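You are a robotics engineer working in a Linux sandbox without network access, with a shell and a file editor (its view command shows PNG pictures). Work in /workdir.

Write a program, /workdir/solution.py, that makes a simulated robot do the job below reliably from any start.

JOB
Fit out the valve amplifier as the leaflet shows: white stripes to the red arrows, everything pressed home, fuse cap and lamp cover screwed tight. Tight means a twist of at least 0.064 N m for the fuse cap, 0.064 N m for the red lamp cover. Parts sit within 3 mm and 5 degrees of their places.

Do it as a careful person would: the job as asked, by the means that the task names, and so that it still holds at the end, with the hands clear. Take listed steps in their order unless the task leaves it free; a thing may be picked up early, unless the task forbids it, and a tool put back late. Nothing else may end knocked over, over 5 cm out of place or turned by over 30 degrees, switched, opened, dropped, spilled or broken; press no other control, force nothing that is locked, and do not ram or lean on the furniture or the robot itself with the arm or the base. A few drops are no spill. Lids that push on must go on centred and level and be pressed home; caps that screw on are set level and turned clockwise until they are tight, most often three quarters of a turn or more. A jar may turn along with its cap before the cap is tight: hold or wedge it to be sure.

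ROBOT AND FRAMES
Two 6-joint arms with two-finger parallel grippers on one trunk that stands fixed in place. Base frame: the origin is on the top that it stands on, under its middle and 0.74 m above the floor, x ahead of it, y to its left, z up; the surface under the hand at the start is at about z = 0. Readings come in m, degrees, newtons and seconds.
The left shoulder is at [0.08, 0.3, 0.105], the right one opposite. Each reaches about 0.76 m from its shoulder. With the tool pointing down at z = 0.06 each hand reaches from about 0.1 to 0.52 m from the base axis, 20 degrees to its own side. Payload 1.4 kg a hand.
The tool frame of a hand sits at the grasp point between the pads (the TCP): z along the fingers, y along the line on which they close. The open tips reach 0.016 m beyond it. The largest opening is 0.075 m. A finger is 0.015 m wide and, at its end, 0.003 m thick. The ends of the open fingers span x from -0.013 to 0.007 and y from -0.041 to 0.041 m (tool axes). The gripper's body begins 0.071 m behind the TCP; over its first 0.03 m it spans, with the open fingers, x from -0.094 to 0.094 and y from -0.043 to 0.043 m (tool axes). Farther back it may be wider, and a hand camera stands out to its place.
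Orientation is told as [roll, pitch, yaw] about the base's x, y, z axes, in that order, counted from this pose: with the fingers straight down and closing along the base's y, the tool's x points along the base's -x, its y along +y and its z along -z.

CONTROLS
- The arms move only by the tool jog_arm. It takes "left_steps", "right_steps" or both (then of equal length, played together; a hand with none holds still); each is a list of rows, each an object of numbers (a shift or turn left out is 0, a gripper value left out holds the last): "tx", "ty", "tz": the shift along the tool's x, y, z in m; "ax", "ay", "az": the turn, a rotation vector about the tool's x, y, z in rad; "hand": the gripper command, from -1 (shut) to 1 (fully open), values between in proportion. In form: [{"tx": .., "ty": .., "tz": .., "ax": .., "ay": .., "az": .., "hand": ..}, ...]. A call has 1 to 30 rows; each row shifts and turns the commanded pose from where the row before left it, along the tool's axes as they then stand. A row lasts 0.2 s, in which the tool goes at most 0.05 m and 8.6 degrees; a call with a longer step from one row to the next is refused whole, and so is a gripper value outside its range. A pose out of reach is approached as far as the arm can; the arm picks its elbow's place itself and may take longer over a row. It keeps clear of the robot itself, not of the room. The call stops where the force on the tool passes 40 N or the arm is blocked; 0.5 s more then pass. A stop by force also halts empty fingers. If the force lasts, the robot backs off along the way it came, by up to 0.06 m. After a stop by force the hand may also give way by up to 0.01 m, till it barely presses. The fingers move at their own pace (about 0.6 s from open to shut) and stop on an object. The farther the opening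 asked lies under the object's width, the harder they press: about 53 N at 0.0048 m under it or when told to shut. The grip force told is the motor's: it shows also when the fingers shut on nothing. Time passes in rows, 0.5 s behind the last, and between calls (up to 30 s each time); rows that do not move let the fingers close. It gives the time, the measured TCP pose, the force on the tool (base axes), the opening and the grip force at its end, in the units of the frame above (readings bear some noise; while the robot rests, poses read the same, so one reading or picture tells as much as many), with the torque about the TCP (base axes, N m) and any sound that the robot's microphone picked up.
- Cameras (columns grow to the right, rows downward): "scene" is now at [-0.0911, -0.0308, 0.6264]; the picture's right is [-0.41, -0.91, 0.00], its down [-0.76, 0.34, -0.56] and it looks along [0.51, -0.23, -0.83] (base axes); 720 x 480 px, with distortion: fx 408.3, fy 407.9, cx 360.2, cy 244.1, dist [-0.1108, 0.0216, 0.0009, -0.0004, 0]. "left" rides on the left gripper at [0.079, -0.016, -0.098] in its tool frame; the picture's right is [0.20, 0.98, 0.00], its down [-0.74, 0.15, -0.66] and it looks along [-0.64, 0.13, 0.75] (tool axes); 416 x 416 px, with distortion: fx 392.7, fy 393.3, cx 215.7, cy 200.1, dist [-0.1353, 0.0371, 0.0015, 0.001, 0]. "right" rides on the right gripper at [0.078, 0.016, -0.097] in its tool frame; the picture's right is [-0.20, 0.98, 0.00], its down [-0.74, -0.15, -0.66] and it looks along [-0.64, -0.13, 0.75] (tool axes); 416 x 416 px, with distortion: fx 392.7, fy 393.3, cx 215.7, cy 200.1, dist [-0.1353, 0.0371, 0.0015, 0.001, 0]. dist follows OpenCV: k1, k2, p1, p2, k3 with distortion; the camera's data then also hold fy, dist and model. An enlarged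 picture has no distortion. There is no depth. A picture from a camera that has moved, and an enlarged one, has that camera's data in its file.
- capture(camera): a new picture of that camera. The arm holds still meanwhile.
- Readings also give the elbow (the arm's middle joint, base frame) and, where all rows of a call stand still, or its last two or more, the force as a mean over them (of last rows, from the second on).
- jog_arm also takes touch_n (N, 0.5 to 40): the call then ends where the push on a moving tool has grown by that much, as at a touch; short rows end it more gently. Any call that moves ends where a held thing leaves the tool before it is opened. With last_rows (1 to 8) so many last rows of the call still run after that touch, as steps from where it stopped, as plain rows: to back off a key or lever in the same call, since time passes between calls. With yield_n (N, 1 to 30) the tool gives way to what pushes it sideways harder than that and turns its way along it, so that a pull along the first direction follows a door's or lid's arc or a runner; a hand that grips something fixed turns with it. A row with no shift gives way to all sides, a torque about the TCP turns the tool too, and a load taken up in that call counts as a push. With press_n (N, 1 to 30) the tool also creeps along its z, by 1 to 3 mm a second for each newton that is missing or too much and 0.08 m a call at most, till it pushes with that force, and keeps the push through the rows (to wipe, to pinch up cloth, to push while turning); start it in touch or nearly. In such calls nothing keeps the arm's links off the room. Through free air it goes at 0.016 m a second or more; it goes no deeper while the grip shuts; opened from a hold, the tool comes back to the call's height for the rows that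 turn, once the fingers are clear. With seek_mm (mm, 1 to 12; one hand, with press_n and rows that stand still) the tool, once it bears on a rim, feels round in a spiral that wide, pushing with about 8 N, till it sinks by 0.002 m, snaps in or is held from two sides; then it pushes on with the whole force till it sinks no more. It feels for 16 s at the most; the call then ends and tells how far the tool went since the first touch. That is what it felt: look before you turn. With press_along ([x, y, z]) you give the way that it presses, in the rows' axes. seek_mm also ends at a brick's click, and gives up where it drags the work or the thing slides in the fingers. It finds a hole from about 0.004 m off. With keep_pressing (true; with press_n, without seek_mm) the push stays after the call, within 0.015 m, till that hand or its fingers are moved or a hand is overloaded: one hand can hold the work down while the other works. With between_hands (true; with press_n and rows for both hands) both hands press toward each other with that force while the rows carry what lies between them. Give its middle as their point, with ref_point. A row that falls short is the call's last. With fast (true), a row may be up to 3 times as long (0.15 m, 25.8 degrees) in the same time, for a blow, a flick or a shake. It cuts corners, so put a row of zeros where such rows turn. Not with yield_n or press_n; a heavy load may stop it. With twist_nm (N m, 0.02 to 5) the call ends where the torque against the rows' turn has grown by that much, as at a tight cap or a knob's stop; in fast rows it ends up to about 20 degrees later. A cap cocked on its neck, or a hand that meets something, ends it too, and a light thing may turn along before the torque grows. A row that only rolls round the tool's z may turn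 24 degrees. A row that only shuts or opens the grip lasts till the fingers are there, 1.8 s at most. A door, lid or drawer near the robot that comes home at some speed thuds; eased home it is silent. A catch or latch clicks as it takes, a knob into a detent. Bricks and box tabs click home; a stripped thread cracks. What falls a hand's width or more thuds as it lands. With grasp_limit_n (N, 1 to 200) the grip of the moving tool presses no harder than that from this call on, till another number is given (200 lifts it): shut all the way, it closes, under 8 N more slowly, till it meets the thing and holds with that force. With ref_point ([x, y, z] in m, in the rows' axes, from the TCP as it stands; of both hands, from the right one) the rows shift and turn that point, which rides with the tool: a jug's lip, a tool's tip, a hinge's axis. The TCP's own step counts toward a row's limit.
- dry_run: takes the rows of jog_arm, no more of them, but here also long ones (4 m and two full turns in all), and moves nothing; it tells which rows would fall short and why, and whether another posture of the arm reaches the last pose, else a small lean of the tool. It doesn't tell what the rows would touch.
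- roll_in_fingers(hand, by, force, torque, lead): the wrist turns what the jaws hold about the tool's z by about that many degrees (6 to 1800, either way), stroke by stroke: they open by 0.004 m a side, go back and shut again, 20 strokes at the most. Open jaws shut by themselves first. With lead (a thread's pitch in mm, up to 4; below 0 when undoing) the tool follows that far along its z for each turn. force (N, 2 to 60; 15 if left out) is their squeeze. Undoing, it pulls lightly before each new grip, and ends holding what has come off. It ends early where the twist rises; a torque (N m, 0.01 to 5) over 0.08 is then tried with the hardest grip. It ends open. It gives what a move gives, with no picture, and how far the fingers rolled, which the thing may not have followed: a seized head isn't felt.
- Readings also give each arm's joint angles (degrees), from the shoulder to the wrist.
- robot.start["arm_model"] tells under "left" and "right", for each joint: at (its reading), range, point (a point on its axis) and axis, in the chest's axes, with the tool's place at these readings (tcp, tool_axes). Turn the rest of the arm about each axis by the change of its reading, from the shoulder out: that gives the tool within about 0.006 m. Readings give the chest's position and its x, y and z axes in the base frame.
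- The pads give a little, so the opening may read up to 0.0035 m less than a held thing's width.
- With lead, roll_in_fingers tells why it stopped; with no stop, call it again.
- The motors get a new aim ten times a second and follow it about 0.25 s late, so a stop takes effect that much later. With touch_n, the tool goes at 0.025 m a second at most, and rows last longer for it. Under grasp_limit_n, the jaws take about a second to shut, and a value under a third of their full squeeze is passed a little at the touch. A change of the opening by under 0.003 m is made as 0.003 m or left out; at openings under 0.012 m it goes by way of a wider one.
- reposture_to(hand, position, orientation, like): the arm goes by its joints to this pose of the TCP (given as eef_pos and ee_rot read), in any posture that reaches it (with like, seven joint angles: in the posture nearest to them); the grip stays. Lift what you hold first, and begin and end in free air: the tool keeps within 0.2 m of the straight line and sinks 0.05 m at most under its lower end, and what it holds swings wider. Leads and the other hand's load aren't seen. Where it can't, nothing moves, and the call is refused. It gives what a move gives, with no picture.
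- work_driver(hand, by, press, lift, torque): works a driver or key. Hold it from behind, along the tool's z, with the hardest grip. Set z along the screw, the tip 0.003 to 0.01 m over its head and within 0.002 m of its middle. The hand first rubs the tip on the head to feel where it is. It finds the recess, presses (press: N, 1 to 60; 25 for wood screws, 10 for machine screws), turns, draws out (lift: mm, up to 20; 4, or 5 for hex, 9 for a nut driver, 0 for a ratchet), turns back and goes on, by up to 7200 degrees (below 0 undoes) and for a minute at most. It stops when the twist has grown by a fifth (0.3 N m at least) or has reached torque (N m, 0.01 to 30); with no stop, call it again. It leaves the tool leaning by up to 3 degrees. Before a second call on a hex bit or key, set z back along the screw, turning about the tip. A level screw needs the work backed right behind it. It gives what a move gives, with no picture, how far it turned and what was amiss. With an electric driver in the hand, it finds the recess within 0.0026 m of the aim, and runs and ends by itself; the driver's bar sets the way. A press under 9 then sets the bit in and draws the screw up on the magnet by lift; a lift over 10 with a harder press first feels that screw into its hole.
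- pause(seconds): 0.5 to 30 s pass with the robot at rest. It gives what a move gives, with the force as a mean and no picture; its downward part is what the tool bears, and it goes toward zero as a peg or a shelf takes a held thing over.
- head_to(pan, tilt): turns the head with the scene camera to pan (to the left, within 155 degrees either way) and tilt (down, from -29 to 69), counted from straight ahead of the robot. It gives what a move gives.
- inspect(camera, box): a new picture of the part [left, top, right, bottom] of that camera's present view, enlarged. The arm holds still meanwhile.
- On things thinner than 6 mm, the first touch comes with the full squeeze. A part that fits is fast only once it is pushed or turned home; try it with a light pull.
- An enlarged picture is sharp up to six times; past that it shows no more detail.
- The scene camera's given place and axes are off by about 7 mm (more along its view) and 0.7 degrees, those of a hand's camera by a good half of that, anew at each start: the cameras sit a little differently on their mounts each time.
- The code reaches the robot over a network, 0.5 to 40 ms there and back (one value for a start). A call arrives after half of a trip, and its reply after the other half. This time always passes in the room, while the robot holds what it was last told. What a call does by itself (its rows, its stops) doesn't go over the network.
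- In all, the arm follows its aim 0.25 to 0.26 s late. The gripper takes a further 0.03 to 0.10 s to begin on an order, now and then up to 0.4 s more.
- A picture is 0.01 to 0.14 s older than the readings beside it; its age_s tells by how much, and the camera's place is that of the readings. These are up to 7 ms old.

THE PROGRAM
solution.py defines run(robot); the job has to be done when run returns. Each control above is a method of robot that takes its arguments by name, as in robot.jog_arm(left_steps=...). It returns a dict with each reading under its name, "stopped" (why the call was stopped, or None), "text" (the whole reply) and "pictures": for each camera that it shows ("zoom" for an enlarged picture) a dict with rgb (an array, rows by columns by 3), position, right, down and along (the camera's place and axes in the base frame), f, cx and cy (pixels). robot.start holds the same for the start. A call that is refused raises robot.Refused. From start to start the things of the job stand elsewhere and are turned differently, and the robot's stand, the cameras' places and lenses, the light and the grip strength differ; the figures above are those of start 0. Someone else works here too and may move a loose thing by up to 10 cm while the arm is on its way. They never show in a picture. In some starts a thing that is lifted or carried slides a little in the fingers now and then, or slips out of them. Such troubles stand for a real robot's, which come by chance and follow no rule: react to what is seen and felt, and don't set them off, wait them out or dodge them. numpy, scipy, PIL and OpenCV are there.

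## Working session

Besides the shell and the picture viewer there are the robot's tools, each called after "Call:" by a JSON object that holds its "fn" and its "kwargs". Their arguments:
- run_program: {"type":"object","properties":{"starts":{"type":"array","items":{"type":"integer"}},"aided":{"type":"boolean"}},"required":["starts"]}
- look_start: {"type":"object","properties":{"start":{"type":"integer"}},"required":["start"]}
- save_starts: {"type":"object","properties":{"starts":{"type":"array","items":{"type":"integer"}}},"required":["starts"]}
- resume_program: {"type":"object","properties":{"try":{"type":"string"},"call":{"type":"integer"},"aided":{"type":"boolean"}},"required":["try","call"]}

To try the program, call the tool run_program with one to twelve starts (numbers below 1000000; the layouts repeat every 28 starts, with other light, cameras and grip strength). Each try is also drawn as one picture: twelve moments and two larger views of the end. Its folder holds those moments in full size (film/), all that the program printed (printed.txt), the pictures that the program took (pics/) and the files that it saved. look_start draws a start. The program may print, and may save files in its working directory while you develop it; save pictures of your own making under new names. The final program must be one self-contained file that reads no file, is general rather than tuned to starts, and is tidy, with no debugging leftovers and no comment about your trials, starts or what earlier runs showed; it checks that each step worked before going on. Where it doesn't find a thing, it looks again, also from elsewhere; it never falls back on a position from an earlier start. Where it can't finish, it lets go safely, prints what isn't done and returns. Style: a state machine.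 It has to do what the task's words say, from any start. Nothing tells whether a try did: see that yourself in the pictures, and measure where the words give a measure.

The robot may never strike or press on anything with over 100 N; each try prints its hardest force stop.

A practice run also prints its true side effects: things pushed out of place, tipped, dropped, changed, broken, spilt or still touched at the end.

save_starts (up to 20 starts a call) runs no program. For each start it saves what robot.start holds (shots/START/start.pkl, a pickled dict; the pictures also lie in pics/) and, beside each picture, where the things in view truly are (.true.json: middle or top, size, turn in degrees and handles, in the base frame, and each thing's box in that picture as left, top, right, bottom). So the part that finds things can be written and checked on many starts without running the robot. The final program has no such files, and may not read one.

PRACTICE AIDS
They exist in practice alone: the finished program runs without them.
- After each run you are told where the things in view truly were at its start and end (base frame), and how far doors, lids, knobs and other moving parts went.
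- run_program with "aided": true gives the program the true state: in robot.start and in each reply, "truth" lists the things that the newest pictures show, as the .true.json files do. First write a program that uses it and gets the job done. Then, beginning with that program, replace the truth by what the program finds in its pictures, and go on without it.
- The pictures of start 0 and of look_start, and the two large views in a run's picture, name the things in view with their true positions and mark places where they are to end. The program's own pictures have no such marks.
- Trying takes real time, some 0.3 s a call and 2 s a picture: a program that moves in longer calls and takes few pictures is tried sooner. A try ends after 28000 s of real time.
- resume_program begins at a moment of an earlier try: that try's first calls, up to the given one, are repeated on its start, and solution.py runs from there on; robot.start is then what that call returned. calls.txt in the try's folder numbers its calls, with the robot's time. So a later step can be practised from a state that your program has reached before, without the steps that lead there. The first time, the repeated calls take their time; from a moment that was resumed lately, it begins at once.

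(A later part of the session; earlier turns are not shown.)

```bash
cd /workdir; wc -l src/*.py; cat src/50_parts.py
```

```text
   203 src/10_geometry.py
   360 src/20_calibration.py
   241 src/30_rig.py
   249 src/40_space.py
   371 src/50_parts.py
   405 src/60_vision.py
   221 src/65_edges.py
   377 src/70_plan.py
   353 src/80_eyes.py
   330 src/85_hands.py
   342 src/90_job.py
  3452 total


# ----------------------------------------------------------------------------
# The parts and the bench
# ----------------------------------------------------------------------------

@dataclass(eq=False)
class Kind:
    """A sort of part, round about its z, with the foot at z = 0. The tables are in mm.

    body:     (height, radius) along its outside
    look:     (height, radius, colour) along the surface that shows, each colour for the stretch up to there
    mark:     colour and height of the patch by which it is spotted
    holds:    the heights at which it can be pinched
    stripe:   the heights between which its white stripe lies
    """

    name: str
    count: int
    body: list
    look: list
    mark: tuple
    holds: tuple
    stripe: tuple = None

    def __post_init__(self):
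        self.heights, self.radii = np.array(self.body).T * MM
        self.length, self.radius = self.heights[-1], self.radii.max()
        self.least = 0.42 if self.stripe else 0.5 if self.length > 0.05 else 0.55

    def radius_at(self, height):
        return np.interp(height, self.heights, self.radii)


def valve(name, count, colour, base_top, glass, plates, holds):
    """A valve: pins, a striped base, and clear glass with grey plates and a silvered dome inside."""
    low, high, radius = plates
    top = glass[-1][0]
    look = [(2, 0, None), (2, 9.8, None), (14, 9.8, "grey" if colour == "black" else None), (14, 14, colour), (base_top, 14, colour),
            (base_top, 5, None), (low, 5, None), (low, radius, "grey"), (high, radius, "grey"), (high, 5, "grey"), (top - 9, 5, None),
            (top - 9, 10, None), (top - 4, 8, "grey"), (top - 2, 0, "grey"), (base_top, 14, None)]
    look += [(height, width - 0.4, "glass") for height, width in glass]
    return Kind(name, count, [(0, 10), (13.9, 10), (14, 14.2), (base_top, 14.2)] + glass, look, (colour, 24), holds,
                (17, base_top - 2))


TALL = valve("tall valve", 2, "black", 33, [(37, 16), (90, 16), (97, 12), (100, 5)], (43, 81, 10.5), (52, 66, 80))
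RECTIFIER = valve("rectifier valve", 1, "red", 36, [(78, 19), (96, 13), (106, 12.5), (112, 5)], (47, 92, 9.5), (26, 76, 103))
SHORT = valve("short valve", 3, "brown", 33, [(35, 13.6), (67, 13.6), (73, 10), (76, 4)], (43, 58, 9.5), (25, 46, 58))
CAPACITOR = Kind("blue capacitor", 2, [(0, 10), (13.9, 10), (14, 14.2), (27.9, 14.2), (28, 17), (80, 17), (82, 15)],
                 [(2, 0, None), (2, 9.8, None), (14, 9.8, None), (14, 14.2, "black"), (28, 14.2, "black"), (28, 16, "blue"),
                  (29, 17, "blue"), (80, 17, "blue"), (82, 15, "blue"), (82, 13.5, "blue"), (82, 0, "metal")], ("blue", 55),
                 (42, 56, 70), (16, 26))
SHIELD = Kind("valve shield", 3, [(0, 17.5), (68, 17.2), (70, 15.5)],
              [(68, 0, None), (68, 16.3, "grey"), (0, 16.5, "inside"), (0, 17.5, "steel"), (68, 17.2, "steel"), (70, 15.5, "steel"),
               (70, 7.5, "steel"), (70, 0, "inside")], ("pale", 35), (22, 40, 56))
KNOB = Kind("cream knob", 4, [(0, 11.5), (2.9, 11.5), (3, 9.6), (17, 8.3)],
            [(9, 0, None), (9, 3, None), (0, 3, None), (0, 11.5, "cream"), (3, 11.5, "cream"), (3, 9.6, "cream"),
             (16, 8.4, "cream"), (17, 7.6, "cream"), (17, 0, "cream")], ("cream", 10), (9, 12))
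COVER = Kind("red lamp cover", 1, [(0, 10), (10, 10), (14, 8.3), (19, 7.8), (23, 5.3), (25, 1)],
             [(20, 0, None), (20, 7, "dark"), (0, 7, "dark"), (0, 9.8, "red"), (10, 9.6, "red"), (14, 8.2, "red"),
              (19, 7.7, "red"), (22, 6.2, "red"), (24, 3.8, "red"), (25, 0, "red")], ("red", 12), (7, 16))
CAP = Kind("fuse cap", 1, [(0, 10), (18, 10)],
           [(15, 0, None), (15, 7, "black"), (0, 7, "black"), (0, 9.7, "black"), (16, 9.5, "black"), (18, 8, "black"), (18, 0, "black")],
           ("black", 9), (9, 13))
BULB = Kind("pilot bulb", 1, [(0, 4.3), (12, 4.3), (22, 4.6), (26, 2)],
            [(0, 0, None), (0, 4.3, "brass"), (12, 4.3, "brass"), (14, 4.6, "cream"), (22, 4.6, "cream"), (24.8, 3.2, "cream"),
             (26, 0, "cream")], ("cream", 20), (19,))
FUSE = Kind("white fuse", 1, [(0, 3), (32, 3)],
            [(0, 0, None), (0, 3.1, "grey"), (6, 3.1, "grey"), (6, 2.9, None), (26, 2.9, "pale"), (26, 3.1, None), (32, 3.1, "grey"),
             (32, 0, "grey")], ("pale", 22), (27,))
KINDS = [CAPACITOR, SHORT, RECTIFIER, COVER, KNOB, SHIELD, BULB, TALL, CAP, FUSE]
STANDERS, SCREWED = (KNOB, CAP, BULB, FUSE), (CAP, COVER)

FUSE_IN_STAND = Kind("fuse in its stand", 1, [(0, 9), (12, 9), (12.1, 3), (32, 3)],
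                     [(0, 9, None), (12, 9, "dark"), (12, 4, "dark"), (12, 2.9, None), (26, 2.9, "pale"), (26, 3.1, None),
                      (32, 3.1, "grey"), (32, 0, "grey")], None, ())
FUSE_POST = Kind("fuse holder", 1, [(0, 9.5), (24, 6.6)],
                 [(0, 9.5, None), (17.5, 9.5, "black"), (17.5, 6.6, "black"), (23, 6.6, None), (24, 6.2, "steel"), (24, 3.5, "steel"),
                  (24, 0, "black")], None, ())
LAMP_POST = Kind("lamp holder", 1, [(0, 9.5), (12, 6.5)],
                 [(0, 9.5, None), (6, 9.5, "steel"), (6, 6.5, "steel"), (12, 6.5, "steel"), (12, 0, "steel")], None, ())
SOCKET = Kind("valve socket", 8, [(0, 15.8), (3.5, 15.8)], [], None, ())
SHAFT = Kind("knob shaft", 4, [(0, 5.5), (13, 3)], [], None, ())

STRIPE_ANGLES = np.arange(180) * 2 * DEG


def resting_frame(foot, axis):
    """A frame for a part that has just been found: the raised stripe of a lying valve is mostly to one side."""
    return along_axis(axis, foot, (-1, 0, 0) if abs(axis[2]) > 0.8 else np.cross(UP, axis))


@dataclass(eq=False)
class Part:
    """A part; the x of its frame points to where its stripe is or most likely is.

    It is fitted if it is to stay in the seat that it is in.
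    """

    kind: Kind
    frame: np.ndarray
    quality: float = 0.0
    seat: "Seat" = None
    fitted: bool = False
    oriented: bool = False
    examined: bool = False
    handled: bool = False
    safe: bool = False
    setbacks: int = 0
    shunned: list = field(default_factory=list)
    stripe_seen: bool = False
    no_stripe: np.ndarray = field(default_factory=lambda: np.zeros(len(STRIPE_ANGLES), bool))

    def point(self, height):
        return self.frame[:3, 3] + np.multiply.outer(height, self.frame[:3, 2])

    @property
    def middle(self):
        return self.point(self.kind.length / 2)

    @property
    def stands(self):
        return abs(self.frame[2, 2]) > 0.8

    def move_to(self, foot, axis):
        """Takes a new pose and keeps the spin, unless the part is turned end for end."""
        if axis @ self.frame[:3, 2] > 0:
            self.frame = along_axis(axis, foot, self.frame[:3, 0])
        else:
            self.frame, self.stripe_seen, self.no_stripe = resting_frame(foot, axis), False, np.zeros_like(self.no_stripe)

    @property
    def sure(self):
        return self.handled or self.quality > self.kind.least

    @property
    def in_rack(self):
        return bool(self.kind.stripe) and self.stands and abs(self.frame[2, 3] - RACK_FOOT) < 0.006

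    @property
    def in_stand(self):
        return self.kind is FUSE and self.stands and abs(self.frame[2, 3] - TRAY_TOP) < 0.003

    @property
    def depth(self):
        """How far it has to be drawn straight up to come free."""
        return self.seat.rim - self.seat.level + 0.011 if self.seat else 0.025 * (self.in_rack or self.in_stand)

    def dislike(self, side, joints):
        """A cost for postures near those in which something has gone wrong with this part."""
        return sum(2.5 * np.exp(-(sweep(joints, bad) / 3) ** 2) for arm, bad in self.shunned if arm == side)

    def corners(self):
        return np.concatenate([solid.corners() for solid in self.solids()])

    def solids(self):
        kind = self.kind
        if kind.stripe:
            return [cylinder(self.frame, 0.0142, 0.002, 0.04), cylinder(self.frame, kind.radius, 0.028, kind.length)]
        return [cylinder(self.frame, kind.radius, 0, kind.length)]

    def spheres(self):
        """Spheres (x, y, z, radius) that fill the part, in its own frame."""
        kind, spheres = self.kind, []
        ball = min(kind.radius / 2, 0.006)
        for height in np.linspace(ball, kind.length - ball, 2 + int(kind.length / 0.022)):
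            out = max(kind.radius_at(height) - ball, 0)
            spheres += [(out * x, out * y, height, ball) for x, y, _ in circle(6)]
        return np.array(spheres)


DECK_MIDDLE, DECK_HALF = (0.004, -0.002), (0.095, 0.19)
FUSE_HOLDER, LAMP_HOLDER = (-0.0637, -0.086), (-0.0637, -0.148)
RACK_HALF, RACK_TOP, RACK_FOOT = (0.124, 0.062), 0.022, 0.008
RACK_HOLES = [(x, y) for x in (-0.093, -0.031, 0.031, 0.093) for y in (-0.031, 0.031)]
TRAY_HALF, TRAY_TOP = (0.124, 0.07), 0.008
FUSE_STANDS, STAND_TOP = [(-0.092, 0.04), (-0.092, -0.006)], 0.02
LEAFLET_LEAN, LEAFLET_HEIGHT, LEAFLET_HALF = 30 * DEG, 0.305, 0.21
MAT = (-0.405, -0.5), (0.375, 0.55)


def on_mat(site, points, border=0.0):
    flat = apply(inverse(site), points)[..., :2]
    return np.all((flat > np.add(MAT[0], border)) & (flat < np.subtract(MAT[1], border)), -1)


def beside(frame, half, points):
    """How far points lie beside a board."""
    return np.linalg.norm(np.maximum(abs(apply(inverse(frame), points)[..., :2]) - half, 0), axis=-1)


class Bench:
    """The chassis, what stands round it, and the parts that are known.

    The site is where the chassis was first seen. The deck counts as ground once a part has been lost.
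    """

    def __init__(self, chassis):
        self.site, self.chassis, self.parts, self.has_lost = chassis, chassis, [], False
        self.rack, self.tray = chassis @ flat_pose(0.02, 0.288, 0), chassis @ flat_pose(0.02, -0.3, 0)
        self.leaflet = chassis @ flat_pose(0.18, -0.002, 0)

    @property
    def deck(self):
        return self.chassis @ flat_pose(*DECK_MIDDLE, 0)

    def move_chassis(self, chassis):
        """Takes a better pose of the chassis, and with it of what is so far only known by it."""
        change, self.site, self.chassis = chassis @ inverse(self.site), chassis, chassis
        self.rack, self.tray, self.leaflet = change @ self.rack, change @ self.tray, change @ self.leaflet

    def push_chassis(self, chassis):
        """Takes the pose to which the chassis has been pushed, with all that is on it."""
        for part in self.parts:
            if beside(self.deck, DECK_HALF, part.middle) == 0 and part.middle[2] > DECK_Z:
                part.frame = chassis @ inverse(self.chassis) @ part.frame
        self.chassis = chassis

    def fixtures(self):
        """What both hides things and stands in the way."""
        chassis = self.chassis
        sheet = self.leaflet @ pose(axis_turn(1, LEAFLET_LEAN))
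        return trunk_solids() + [
            box(self.deck, (-DECK_HALF[0], -DECK_HALF[1], -0.1), (*DECK_HALF, DECK_Z)),
            box(chassis, (0.042, -0.181, 0), (0.087, -0.093, 0.124)), box(chassis, (0.042, 0.131, 0), (0.091, 0.184, 0.105)),
            cylinder(chassis, 0.0095, 0, 0.075, FUSE_HOLDER), cylinder(chassis, 0.0066, 0, 0.081, FUSE_HOLDER),
            cylinder(chassis, 0.0095, 0, 0.0625, LAMP_HOLDER), cylinder(chassis, 0.0066, 0, 0.069, LAMP_HOLDER),
            box(self.rack, (-RACK_HALF[0], -RACK_HALF[1], -0.1), (*RACK_HALF, RACK_TOP)),
            box(self.tray, (-TRAY_HALF[0], -TRAY_HALF[1], -0.1), (*TRAY_HALF, TRAY_TOP)),
            box(sheet, (0, -LEAFLET_HALF, 0), (0.004, LEAFLET_HALF, LEAFLET_HEIGHT)),
            cylinder(self.site, 0.095, -0.1, 0.03, (0.095, 0.505))]

    def obstacles(self, without=()):
        site = self.site
        room = [box(site, (-1, MAT[0][1] - 0.2, 0), (1, MAT[0][1] - 0.005, 1.5)), box(site, (MAT[1][0], -1, 0), (0.6, 1.5, 1.5)),
                box(self.leaflet, (0.06, -LEAFLET_HALF, 0), (0.2, LEAFLET_HALF, 0.1)),
                box(site, (0.1, 0.68, 0), (0.4, 1.2, 0.28)), cylinder(site, 0.06, 0, 0.075, (0.095, 0.505))]
        room += [cylinder(self.chassis, 0.003, 0, 0.069, shaft) for shaft in SHAFTS]
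        room += [cylinder(self.tray, 0.009, 0, STAND_TOP, stand) for stand in FUSE_STANDS]
        return self.fixtures() + room + [solid for part in self.parts if part not in without for solid in part.solids()]

    def missing(self, kind):
        return kind.count - sum(part.kind is kind and part.sure for part in self.parts)

    def loose(self, kind=None):
        return [part for part in self.parts if not part.fitted and kind in (None, part.kind)]

    def part_in(self, seat):
        return next((part for part in self.parts if part.seat is seat), None)

    def move_rack(self, rack):
        for part in self.parts:
            if part.in_rack:
                part.frame = rack @ inverse(self.rack) @ part.frame
        self.rack = rack

    def ground(self, sight, pixels):
        """Where the rays of these pixels meet the ground."""
        places = sight.picture.on_level(pixels, 0.001)
        for frame, half, top in ((self.tray, TRAY_HALF, TRAY_TOP), (self.rack, RACK_HALF, RACK_TOP)):
            above = sight.picture.on_level(pixels, top + 0.001)
            inside = [np.all(abs(apply(inverse(frame), points)[:, :2]) < np.add(half, 0.002), 1) for points in (above, places)]
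            places = np.where(np.any(inside, 0)[:, None], above, places)
        above = sight.picture.on_level(pixels, DECK_Z + 0.001)
        return np.where(self.has_lost & (beside(self.deck, DECK_HALF, above) == 0)[:, None], above, places)

    def ground_cells(self):
        """Points just above all the open ground."""
        cells = apply(self.site, level_grid(*np.transpose(MAT), 0.008, 0.015).reshape(-1, 3))
        cells[:, 2] += np.minimum(self.level_at(cells), DECK_Z if self.has_lost else RACK_TOP)
        return cells[(gaps(self.fixtures(), cells[:, None], 0.005, floor=False) > 0) & (self.chance_of_parts(cells) > 0)]

    def chance_of_parts(self, points):
        """How likely a part is to be at these places: within an arm's reach, and hardly behind the leaflet."""
        reach = np.min([np.linalg.norm(points - arm_root(side), axis=1) for side in SIDES], 0)
        chance = (reach < 0.72) * on_mat(self.site, points, 0.015) * np.interp(points[:, 0], (0.03, 0.12), (0.0, 1.0))
        return chance * np.where(self.is_open(points), 1.0, 0.1)

    def is_open(self, points):
        """Whether these places lie over the mat, and not over the leaflet's foot."""
        flat = apply(inverse(self.leaflet), points)
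        return on_mat(self.site, points) & ((flat[..., 0] < 0) | (abs(flat[..., 1]) > LEAFLET_HALF))

    def level_at(self, points):
        """The height of the mat, the tray, the rack or the deck at these places."""
        boards = ((self.tray, TRAY_HALF, TRAY_TOP), (self.rack, RACK_HALF, RACK_TOP), (self.deck, DECK_HALF, DECK_Z))
        return np.max([top * (beside(frame, half, points) == 0) for frame, half, top in boards], 0)

    def hole_near(self, point):
        """The bottom of the rack's nearest hole."""
        holes = apply(self.rack, np.insert(RACK_HOLES, 2, RACK_FOOT, axis=1))
        return holes[np.argmin(np.linalg.norm(holes - point, axis=1))]

    def stood(self, kind, place, upright=True):
        """The foot and axis of a part that stands at that place."""
        ground = self.level_at(place)
        ground = RACK_FOOT if kind.stripe and upright and ground == RACK_TOP else ground
        return np.array([*place[:2], ground if upright else ground + kind.length]), UP if upright else -UP

    def rested(self, part, way=1):
        """The foot and axis with which a part rests that is about as it is thought to be, or else the other way round."""
        axis = way * part.frame[:3, 2]
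        if part.seat:
            return part.frame[:3, 3], UP
        return self.stood(part.kind, part.middle, axis[2] > 0) if part.stands else self.laid(part.kind, part.middle, heading(axis))

    def laid(self, kind, middles, headings):
        """Feet and axes of a part that has come to lie at these places, maybe with one end up on the tray."""
        level = np.stack([np.cos(headings), np.sin(headings), 0 * headings], -1)
        along = np.union1d(kind.heights, np.linspace(0, kind.length, 9)) - kind.length / 2
        radii = kind.radius_at(along + kind.length / 2)
        off = beside(self.tray, TRAY_HALF, middles[..., None, :] + along[:, None] * level[..., None, :])
        on_tray = np.where(off < radii, TRAY_TOP + np.sqrt(np.maximum(radii ** 2 - off ** 2, 0)), 0)
        ground = self.level_at(middles)[..., None]
        least = np.maximum(radii + ground * (ground > TRAY_TOP), on_tray)
        rises = np.arange(-12, 13) * DEG * (1 if kind.length > 0.03 else 0.42)
        middle_z = (least[..., None, :] - rises[:, None] * along).max(-1)
        rise = rises[np.argmin(middle_z + 1e-4 * abs(rises), -1)]
        axes = unit(level + rise[..., None] * UP)
        return middles * (1, 1, 0) + middle_z.min(-1)[..., None] * UP - axes * kind.length / 2, axes


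@dataclass(eq=False)
class Seat:
    """A place on the chassis, in the leaflet's step.

    A part's foot has to pass the ledges, of which the first is the rim, finds its way in from as far off as the play,
    and is let go at the level, from where it may still drop. The camera sees both best when the foot is
    as high as the view over the rim. Where there is a slide, the part is slid in aslant from so far off;
    it is below zero if the part has the hole.
    """

    step: int
    kind: Kind
    place: tuple
    ledges: tuple
    level: float
    play: float
    snaps: bool = False
    holder: Kind = None
    view: float = 0.012
    drop: float = 0.0
    slide: float = 0.0
    slant: float = 12 * DEG
    done: bool = False
    redone: bool = False
    setbacks: int = 0

    @property
    def rim(self):
        return self.ledges[0]

    @property
    def lift(self):
        return self.rim - self.level + self.view

    def frame(self, chassis):
        return chassis @ flat_pose(*self.place, np.pi, self.level)


def leaflet_seats():
    sockets = [(2, TALL, BACK_SOCKETS[0]), (2, TALL, BACK_SOCKETS[1]), (2, RECTIFIER, BACK_SOCKETS[2])]
    sockets += [(3, CAPACITOR, place) for place in FRONT_SOCKETS[3:]] + [(4, SHORT, place) for place in FRONT_SOCKETS[:3]]
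    seats = [Seat(step, kind, place, (SOCKET_Z,), 0.045, 0.0013, True, SOCKET) for step, kind, place in sockets]
    seats += [Seat(5, SHIELD, place, (0.045 + SHORT.length, 0.078, SOCKET_Z), 0.055, 0.0013, True) for place in FRONT_SOCKETS[:3]]
    seats += [Seat(6, FUSE, FUSE_HOLDER, (0.081,), 0.063, 0.0005, holder=FUSE_POST, view=0.018, drop=0.006, slide=0.0022),
              Seat(6, BULB, LAMP_HOLDER, (0.069,), 0.06, 0.0007, holder=LAMP_POST, view=0.022, drop=0.003, slide=0.0022),
              Seat(7, CAP, FUSE_HOLDER, (0.09, 0.082), 0.078, 0.0007, holder=FUSE_POST, view=0.018),
              Seat(7, COVER, LAMP_HOLDER, (0.083, 0.07), 0.066, 0.0007, holder=LAMP_POST, view=0.018)]
    return seats + [Seat(8, KNOB, place, (0.0685,), 0.059, 0.001, True, SHAFT, slide=-0.0022) for place in SHAFTS]
```

```bash
cd /workdir; cat src/90_job.py
```

```text
# ----------------------------------------------------------------------------
# The job
# ----------------------------------------------------------------------------

MOST_SETBACKS, MOST_SETBACKS_OF_SEAT, MOST_LEGS = 60, 12, 110
MOST_STRIPE_ERROR = 4 * DEG


class State(enum.Enum):
    """Each state is worked by the job's method of that name, which returns the next state."""

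    PREPARE = "prepare"
    CHECK_CHASSIS = "check_chassis"
    SURVEY = "survey"
    SEARCH = "search"
    CHOOSE = "choose"
    APPROACH = "approach"
    GRASP = "grasp"
    CARRY = "carry"
    SET_DOWN = "set_down"
    INSERT = "insert"
    CONFIRM = "confirm"
    LOOK_AGAIN = "look_again"
    PRESS = "press"
    SCREW = "screw"
    RECOVER = "recover"
    FINISH = "finish"
    DONE = "done"


class Job:
    def __init__(self, robot):
        self.rig, self.seats = Rig(robot), leaflet_seats()
        self.bench = self.arms = self.eyes = self.hands = None
        self.seat = self.part = self.plan = self.pick = self.place = self.frame = self.goal = None
        self.may_seat = self.calibrated = False
        self.failed_in = self.trouble = self.lost = None
        self.setbacks = self.setbacks_when_checked = self.legs = self.rack_tries = self.seat_tries = 0

    def run(self):
        state = State.PREPARE
        while state is not State.DONE:
            try:
                state = getattr(self, state.value)()
            except Trouble as trouble:
                print(f"{state.value}: {trouble}")
                self.setbacks, self.trouble = self.setbacks + 1, trouble
                if state is not State.RECOVER:
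                    self.failed_in = state
                state = State.RECOVER if self.setbacks < MOST_SETBACKS else State.FINISH

    def future_solids(self, seats):
        return [solid for seat in seats if not seat.done for solid in Part(seat.kind, seat.frame(self.bench.chassis)).solids()]

    def plan_for(self, part, seat):
        return Plan(self.rig.calibration, self.bench, part, [seat], self.future_solids(self.seats))

    # Getting to know the bench

    def prepare(self):
        rig = self.rig
        place = find_chassis(rig.lenses["scene"])
        for y in (0.0, -0.3, 0.3):
            place = place or find_chassis(rig.turn_head(np.array([0.35, y, 0.0])))
        if place is None:
            print("The chassis is nowhere to be seen.")
            return State.FINISH
        rig.calibration.place_chassis(*place)
        self.bench = Bench(rig.calibration.chassis)
        self.arms = Arms(rig, self.bench)
        self.eyes = Eyes(rig, self.bench, self.arms)
        self.hands = Hands(rig, self.bench, self.arms, self.eyes)
        self.arms.park_both()
        self.eyes.calibrate()
        self.calibrated = True
        return State.SURVEY

    def check_chassis(self):
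        self.setbacks_when_checked = self.setbacks
        self.arms.park_both()
        self.eyes.check_chassis()
        return State.CHOOSE

    def survey(self):
        self.check_chassis()
        self.eyes.survey()
        return State.SEARCH

    def search(self):
        """Looks for missing parts. One that was lost at its seat and shows nowhere may be cocked there, and will be felt for."""
        if any(self.bench.missing(seat.kind) for seat in self.seats if not seat.done) and self.eyes.search():
            return State.SEARCH
        if self.lost and self.bench.missing(self.lost.kind):
            self.bench.parts.append(self.lost)
            self.lost.seat.redone = True
        self.lost = None
        return State.CHOOSE

    # Choosing what to do next

    def choose(self):
        open_seats = [seat for seat in self.seats if not seat.done]
        due = [seat for seat in open_seats if seat.step == open_seats[0].step and seat.setbacks < MOST_SETBACKS_OF_SEAT]
        if not due or self.legs > MOST_LEGS:
            return State.FINISH
        if self.setbacks >= self.setbacks_when_checked + 2:
            return State.CHECK_CHASSIS
        self.seat = min(due, key=lambda seat: (self.bench.part_in(seat) is None, seat.setbacks // 2))
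        self.part = self.bench.part_in(self.seat)
        if self.part and self.part.fitted:
            return State.PRESS if self.seat.snaps else State.SCREW
        for part in self.bench.loose():
            if part.sure and not part.safe and self.gets_shut_in(part) and self.move_aside(part):
                return State.APPROACH
        parts = [self.part] if self.part else [part for part in self.bench.loose(self.seat.kind) if not part.seat]
        choices = []
        for part in parts:
            plan = self.plan_for(part, self.seat)
            pick = plan.pick(True, self.rig)
            if pick and pick.cost < HOPELESS:
                choices.append((pick.cost + part.setbacks + 5 * (not part.sure), plan, pick))
        if not any(part.sure for part in parts) and (not choices or self.seat.setbacks % 4 == 2):
            self.seat.setbacks += 3
            return State.SURVEY
        if choices:
            _, self.plan, self.pick = min(choices, key=lambda choice: choice[0])
            self.part, self.may_seat = self.plan.part, True
            return State.APPROACH
        for thing in (self.seat, *parts):
            thing.setbacks += 1
        near = [(min(np.linalg.norm(other.middle - part.middle) for part in parts), other) for other in self.bench.loose()]
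        for distance, other in sorted(near, key=lambda entry: entry[0]):
            if 0 < distance < 0.12 and self.move_aside(other):
                return State.APPROACH
        return State.CHOOSE

    def gets_shut_in(self, part):
        """Whether the parts that are fitted before this one would leave no good hold on it; it is asked only once."""
        own = [seat for seat in self.seats if seat.kind is part.kind and not seat.done]
        part.safe = True
        if not own:
            return False
        before = self.future_solids([seat for seat in self.seats if seat.step <= own[0].step and own != [seat]])
        if gaps(before, part.middle[None] + 0.05 * UP, 0.09, floor=False) > 0.05:
            return False
        ways = Reaches(self.rig.calibration, self.bench.obstacles([part]) + before, part, [rest_of(part)[0]], grasps_of(part.kind), 0.3)
        return ways.cost.min(initial=np.inf) > 1.1

    def move_aside(self, part):
        """Plans to bring a part to a good rest before its turn; returns whether that can be done."""
        self.plan = self.plan_for(part, min((seat for seat in self.seats if seat.kind is part.kind), key=lambda seat: seat.done))
        self.part, self.may_seat = part, False
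        self.pick = self.plan.pick(False, self.rig)
        return self.pick is not None and self.pick.cost < HOPELESS

    # One leg of a part's way

    def approach(self):
        """Looks at the part from just short of the hold, until the best hold is the one that the hand is at."""
        rig, arms, part = self.rig, self.arms, self.part
        self.legs += 1
        for looks in range(1, 8):
            self.goal = self.pick.side, joints_for(self.pick.side, self.pick.tool)
            hovers = part.examined and (part.oriented or part.kind is not SHIELD)
            if not hovers:
                self.eyes.examine(part)
                part.setbacks += part.kind is SHIELD and not part.oriented
            else:
                hover = shifted(self.pick.tool, self.pick.way)
                arms.travel(self.pick.side, joints_for(self.pick.side, hover), self.pick.opening)
                self.eyes.check(part)
            self.pick = self.plan.pick(self.may_seat, rig, max(looks - 1, 1))
            if self.pick is None:
                raise Trouble(f"there is no hold on the {part.kind.name}")
            step = step_between(rig.tool(arms.side), shifted(self.pick.tool, self.pick.way))
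            if hovers and self.pick.side == arms.side and np.linalg.norm(step[:3]) < 0.02 and np.linalg.norm(step[3:]) < 20 * DEG:
                return State.GRASP
        raise Trouble(f"no hold on the {part.kind.name} stays good")

    def grasp(self):
        self.hands.take(self.part, self.pick)
        self.hands.lift(self.part.depth)
        self.eyes.look_in_hand()
        self.rack_tries, self.seat_tries = 2, (2 * self.part.stripe_seen if self.part.kind.stripe else 3) * self.may_seat
        return State.CARRY

    def carry(self):
        arms = self.arms
        puts = self.plan.puts(arms.side, self.pick.opening, arms.grip, self.seat_tries > 0, self.rack_tries > 0)
        for self.place, self.frame in itertools.islice(puts, 12):
            self.goal = arms.side, joints_for(arms.side, self.frame @ inverse(arms.grip))
            for tool in self.hands.lookouts(self.place, self.frame):
                if arms.can_reach(joints_for(arms.side, tool)):
                    if isinstance(self.place, Hole):
                        self.eyes.look_at_rack(self.goal[1])
                        self.hands.make_sure_of_hold()
                    arms.travel(arms.side, joints_for(arms.side, tool))
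                    return State.SET_DOWN if isinstance(self.place, Rest) else State.INSERT
        self.hands.put_back(self.pick)
        raise Trouble(f"there is no place for the {self.part.kind.name} as it was held")

    def set_down(self):
        self.hands.put_down(self.place, self.frame)
        return State.CHOOSE

    def insert(self):
        self.hands.insert(self.seat, self.frame)
        return State.CONFIRM

    # Making a part fast in its seat

    def confirm(self):
        """Sees whether the part sits as it should. One that is still to be pressed home will also be felt for."""
        self.goal, seen = None, self.eyes.find_seated(self.part)
        return self.accept(seen) if seen or self.seat.snaps or self.seat.redone else State.LOOK_AGAIN

    def look_again(self):
        self.eyes.view(self.part)
        seen = self.eyes.find_seated(self.part)
        if seen is None:
            raise Mistaken(f"the {self.part.kind.name} does not show in its seat")
        return self.accept(seen)

    def accept(self, seen):
        """Leaves the part in its seat, unless it shows with its stripe off the arrow."""
        part, seat = self.part, self.seat
        if seen and seen.stripe_seen and not seat.redone:
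            if abs(heading((inverse(seat.frame(self.bench.chassis)) @ seen.frame)[:3, 0])) > MOST_STRIPE_ERROR:
                part.frame, part.fitted, seat.redone = along_axis(UP, part.frame[:3, 3], seen.frame[:3, 0]), False, True
                raise Trouble(f"the stripe of the {part.kind.name} is off the arrow")
        part.fitted, seat.done = True, self.rig.latches() > 0 if seat.snaps else part.kind not in SCREWED
        return State.CHOOSE

    def hover_at(self, pick):
        """Brings the hand to just short of a hold on the seated part; returns how far that shows from where it was expected."""
        part = self.part
        if pick is None:
            raise Trouble(f"there is no room to make the {part.kind.name} fast")
        part.shunned.append((pick.side, joints_for(pick.side, pick.tool)))
        self.arms.travel(pick.side, joints_for(pick.side, shifted(pick.tool, pick.way)), pick.opening)
        seen = self.eyes.find_seated(part)
        shift = (seen.middle - part.middle) * (1, 1, 0) if seen else 0 * UP
        pick.tool = shifted(pick.tool, shift)
        return shift

    def press(self):
        pick = pressing_hold(self.rig.calibration, self.bench, self.part)
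        self.hover_at(pick)
        self.hands.press_on_top(self.part, pick)
        if self.rig.latches() < 1:
            self.part.fitted = False
            raise Trouble(f"the {self.part.kind.name} does not snap home")
        return State.CONFIRM

    def screw(self):
        pick, arc = turning_hold(self.rig.calibration, self.bench, self.part)
        shift = self.hover_at(pick)
        self.hands.screw_tight(self.part, pick, shifted(arc, shift))
        self.seat.done = True
        return State.CHOOSE

    # When something has not worked

    def recover(self):
        hands, part = self.hands, self.part
        for side in SIDES:
            self.rig.relax(side)
        if not self.calibrated:
            return State.PREPARE if self.setbacks < 3 else State.FINISH
        if self.failed_in in (State.CHECK_CHASSIS, State.SURVEY, State.SEARCH, State.CHOOSE):
            return State.CHOOSE
        if self.goal:
            part.shunned.append(self.goal)
        part.setbacks += 1
        self.seat.setbacks += self.may_seat or part.seat is self.seat
        self.goal = None
        if hands.holds() and self.failed_in is not State.GRASP:
            return self.carry_on()
        if hands.holds():
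            if isinstance(self.trouble, Mistaken):
                part.handled = part.oriented = False
            hands.put_back(self.pick)
            part.examined = False
            return State.SEARCH
        state = self.account_for(part)
        if self.failed_in not in (State.APPROACH, State.CONFIRM, State.LOOK_AGAIN):
            self.rig.set_fingers(self.arms.side, max(hands.opening, self.rig.width(self.arms.side)))
            hands.back_off(part)
        return state

    def account_for(self, part):
        """Settles what has become of the part, which is not in the hand after a setback; returns the next state."""
        seat, slipped = self.seat, self.arms.held is not None
        stuck, missed = isinstance(self.trouble, Stuck), isinstance(self.trouble, Mistaken) and part.seat is seat
        if slipped:
            self.arms.follow()
            self.arms.held = None
        home = shifted(seat.frame(self.bench.chassis), -seat.drop * UP)
        at_seat = part.kind is seat.kind and np.linalg.norm((part.frame - home)[:2, 3]) < 0.01
        state = State.SEARCH
        if stuck and at_seat and self.failed_in is State.GRASP:
            part.fitted, seat.done = True, part.kind not in SCREWED
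        elif at_seat and (slipped or stuck or missed and part.fitted):
            part.seat, part.frame, part.fitted, state = seat, home, False, State.LOOK_AGAIN
        elif (slipped or missed) and part in self.bench.parts:
            self.eyes.give_up(part)
            self.lost = part if self.failed_in is State.LOOK_AGAIN else None
        part.examined = part.seat is not None
        return state

    def carry_on(self):
        """Takes the held part off the place where it has failed, to try there anew or somewhere else."""
        failed_in, self.failed_in = self.failed_in, State.CARRY
        if failed_in in (State.SET_DOWN, State.INSERT):
            self.rack_tries -= failed_in is State.SET_DOWN
            self.seat_tries -= failed_in is State.INSERT
            self.hands.lift(max(self.frame[2, 3] + self.place.lift - self.hands.foot()[2], 0.002))
            if failed_in is State.INSERT and self.part.kind is SHIELD and self.rig.latches() < 0:
                self.rig.heard, self.seat_tries = "", 0
                next(seat for seat in self.seats if seat.place == self.seat.place).done = False
        return State.CARRY

    def finish(self):
        try:
            if self.hands and self.hands.holds():
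                self.seat_tries = self.rack_tries = 0
                self.carry()
                self.set_down()
            if self.arms:
                self.arms.park_both()
        except Trouble as trouble:
            print(f"finish: {trouble}")
        for seat in self.seats:
            if not seat.done:
                print(f"Not done: step {seat.step}, a {seat.kind.name}.")
        return State.DONE


def run(robot):
    Job(robot).run()
```

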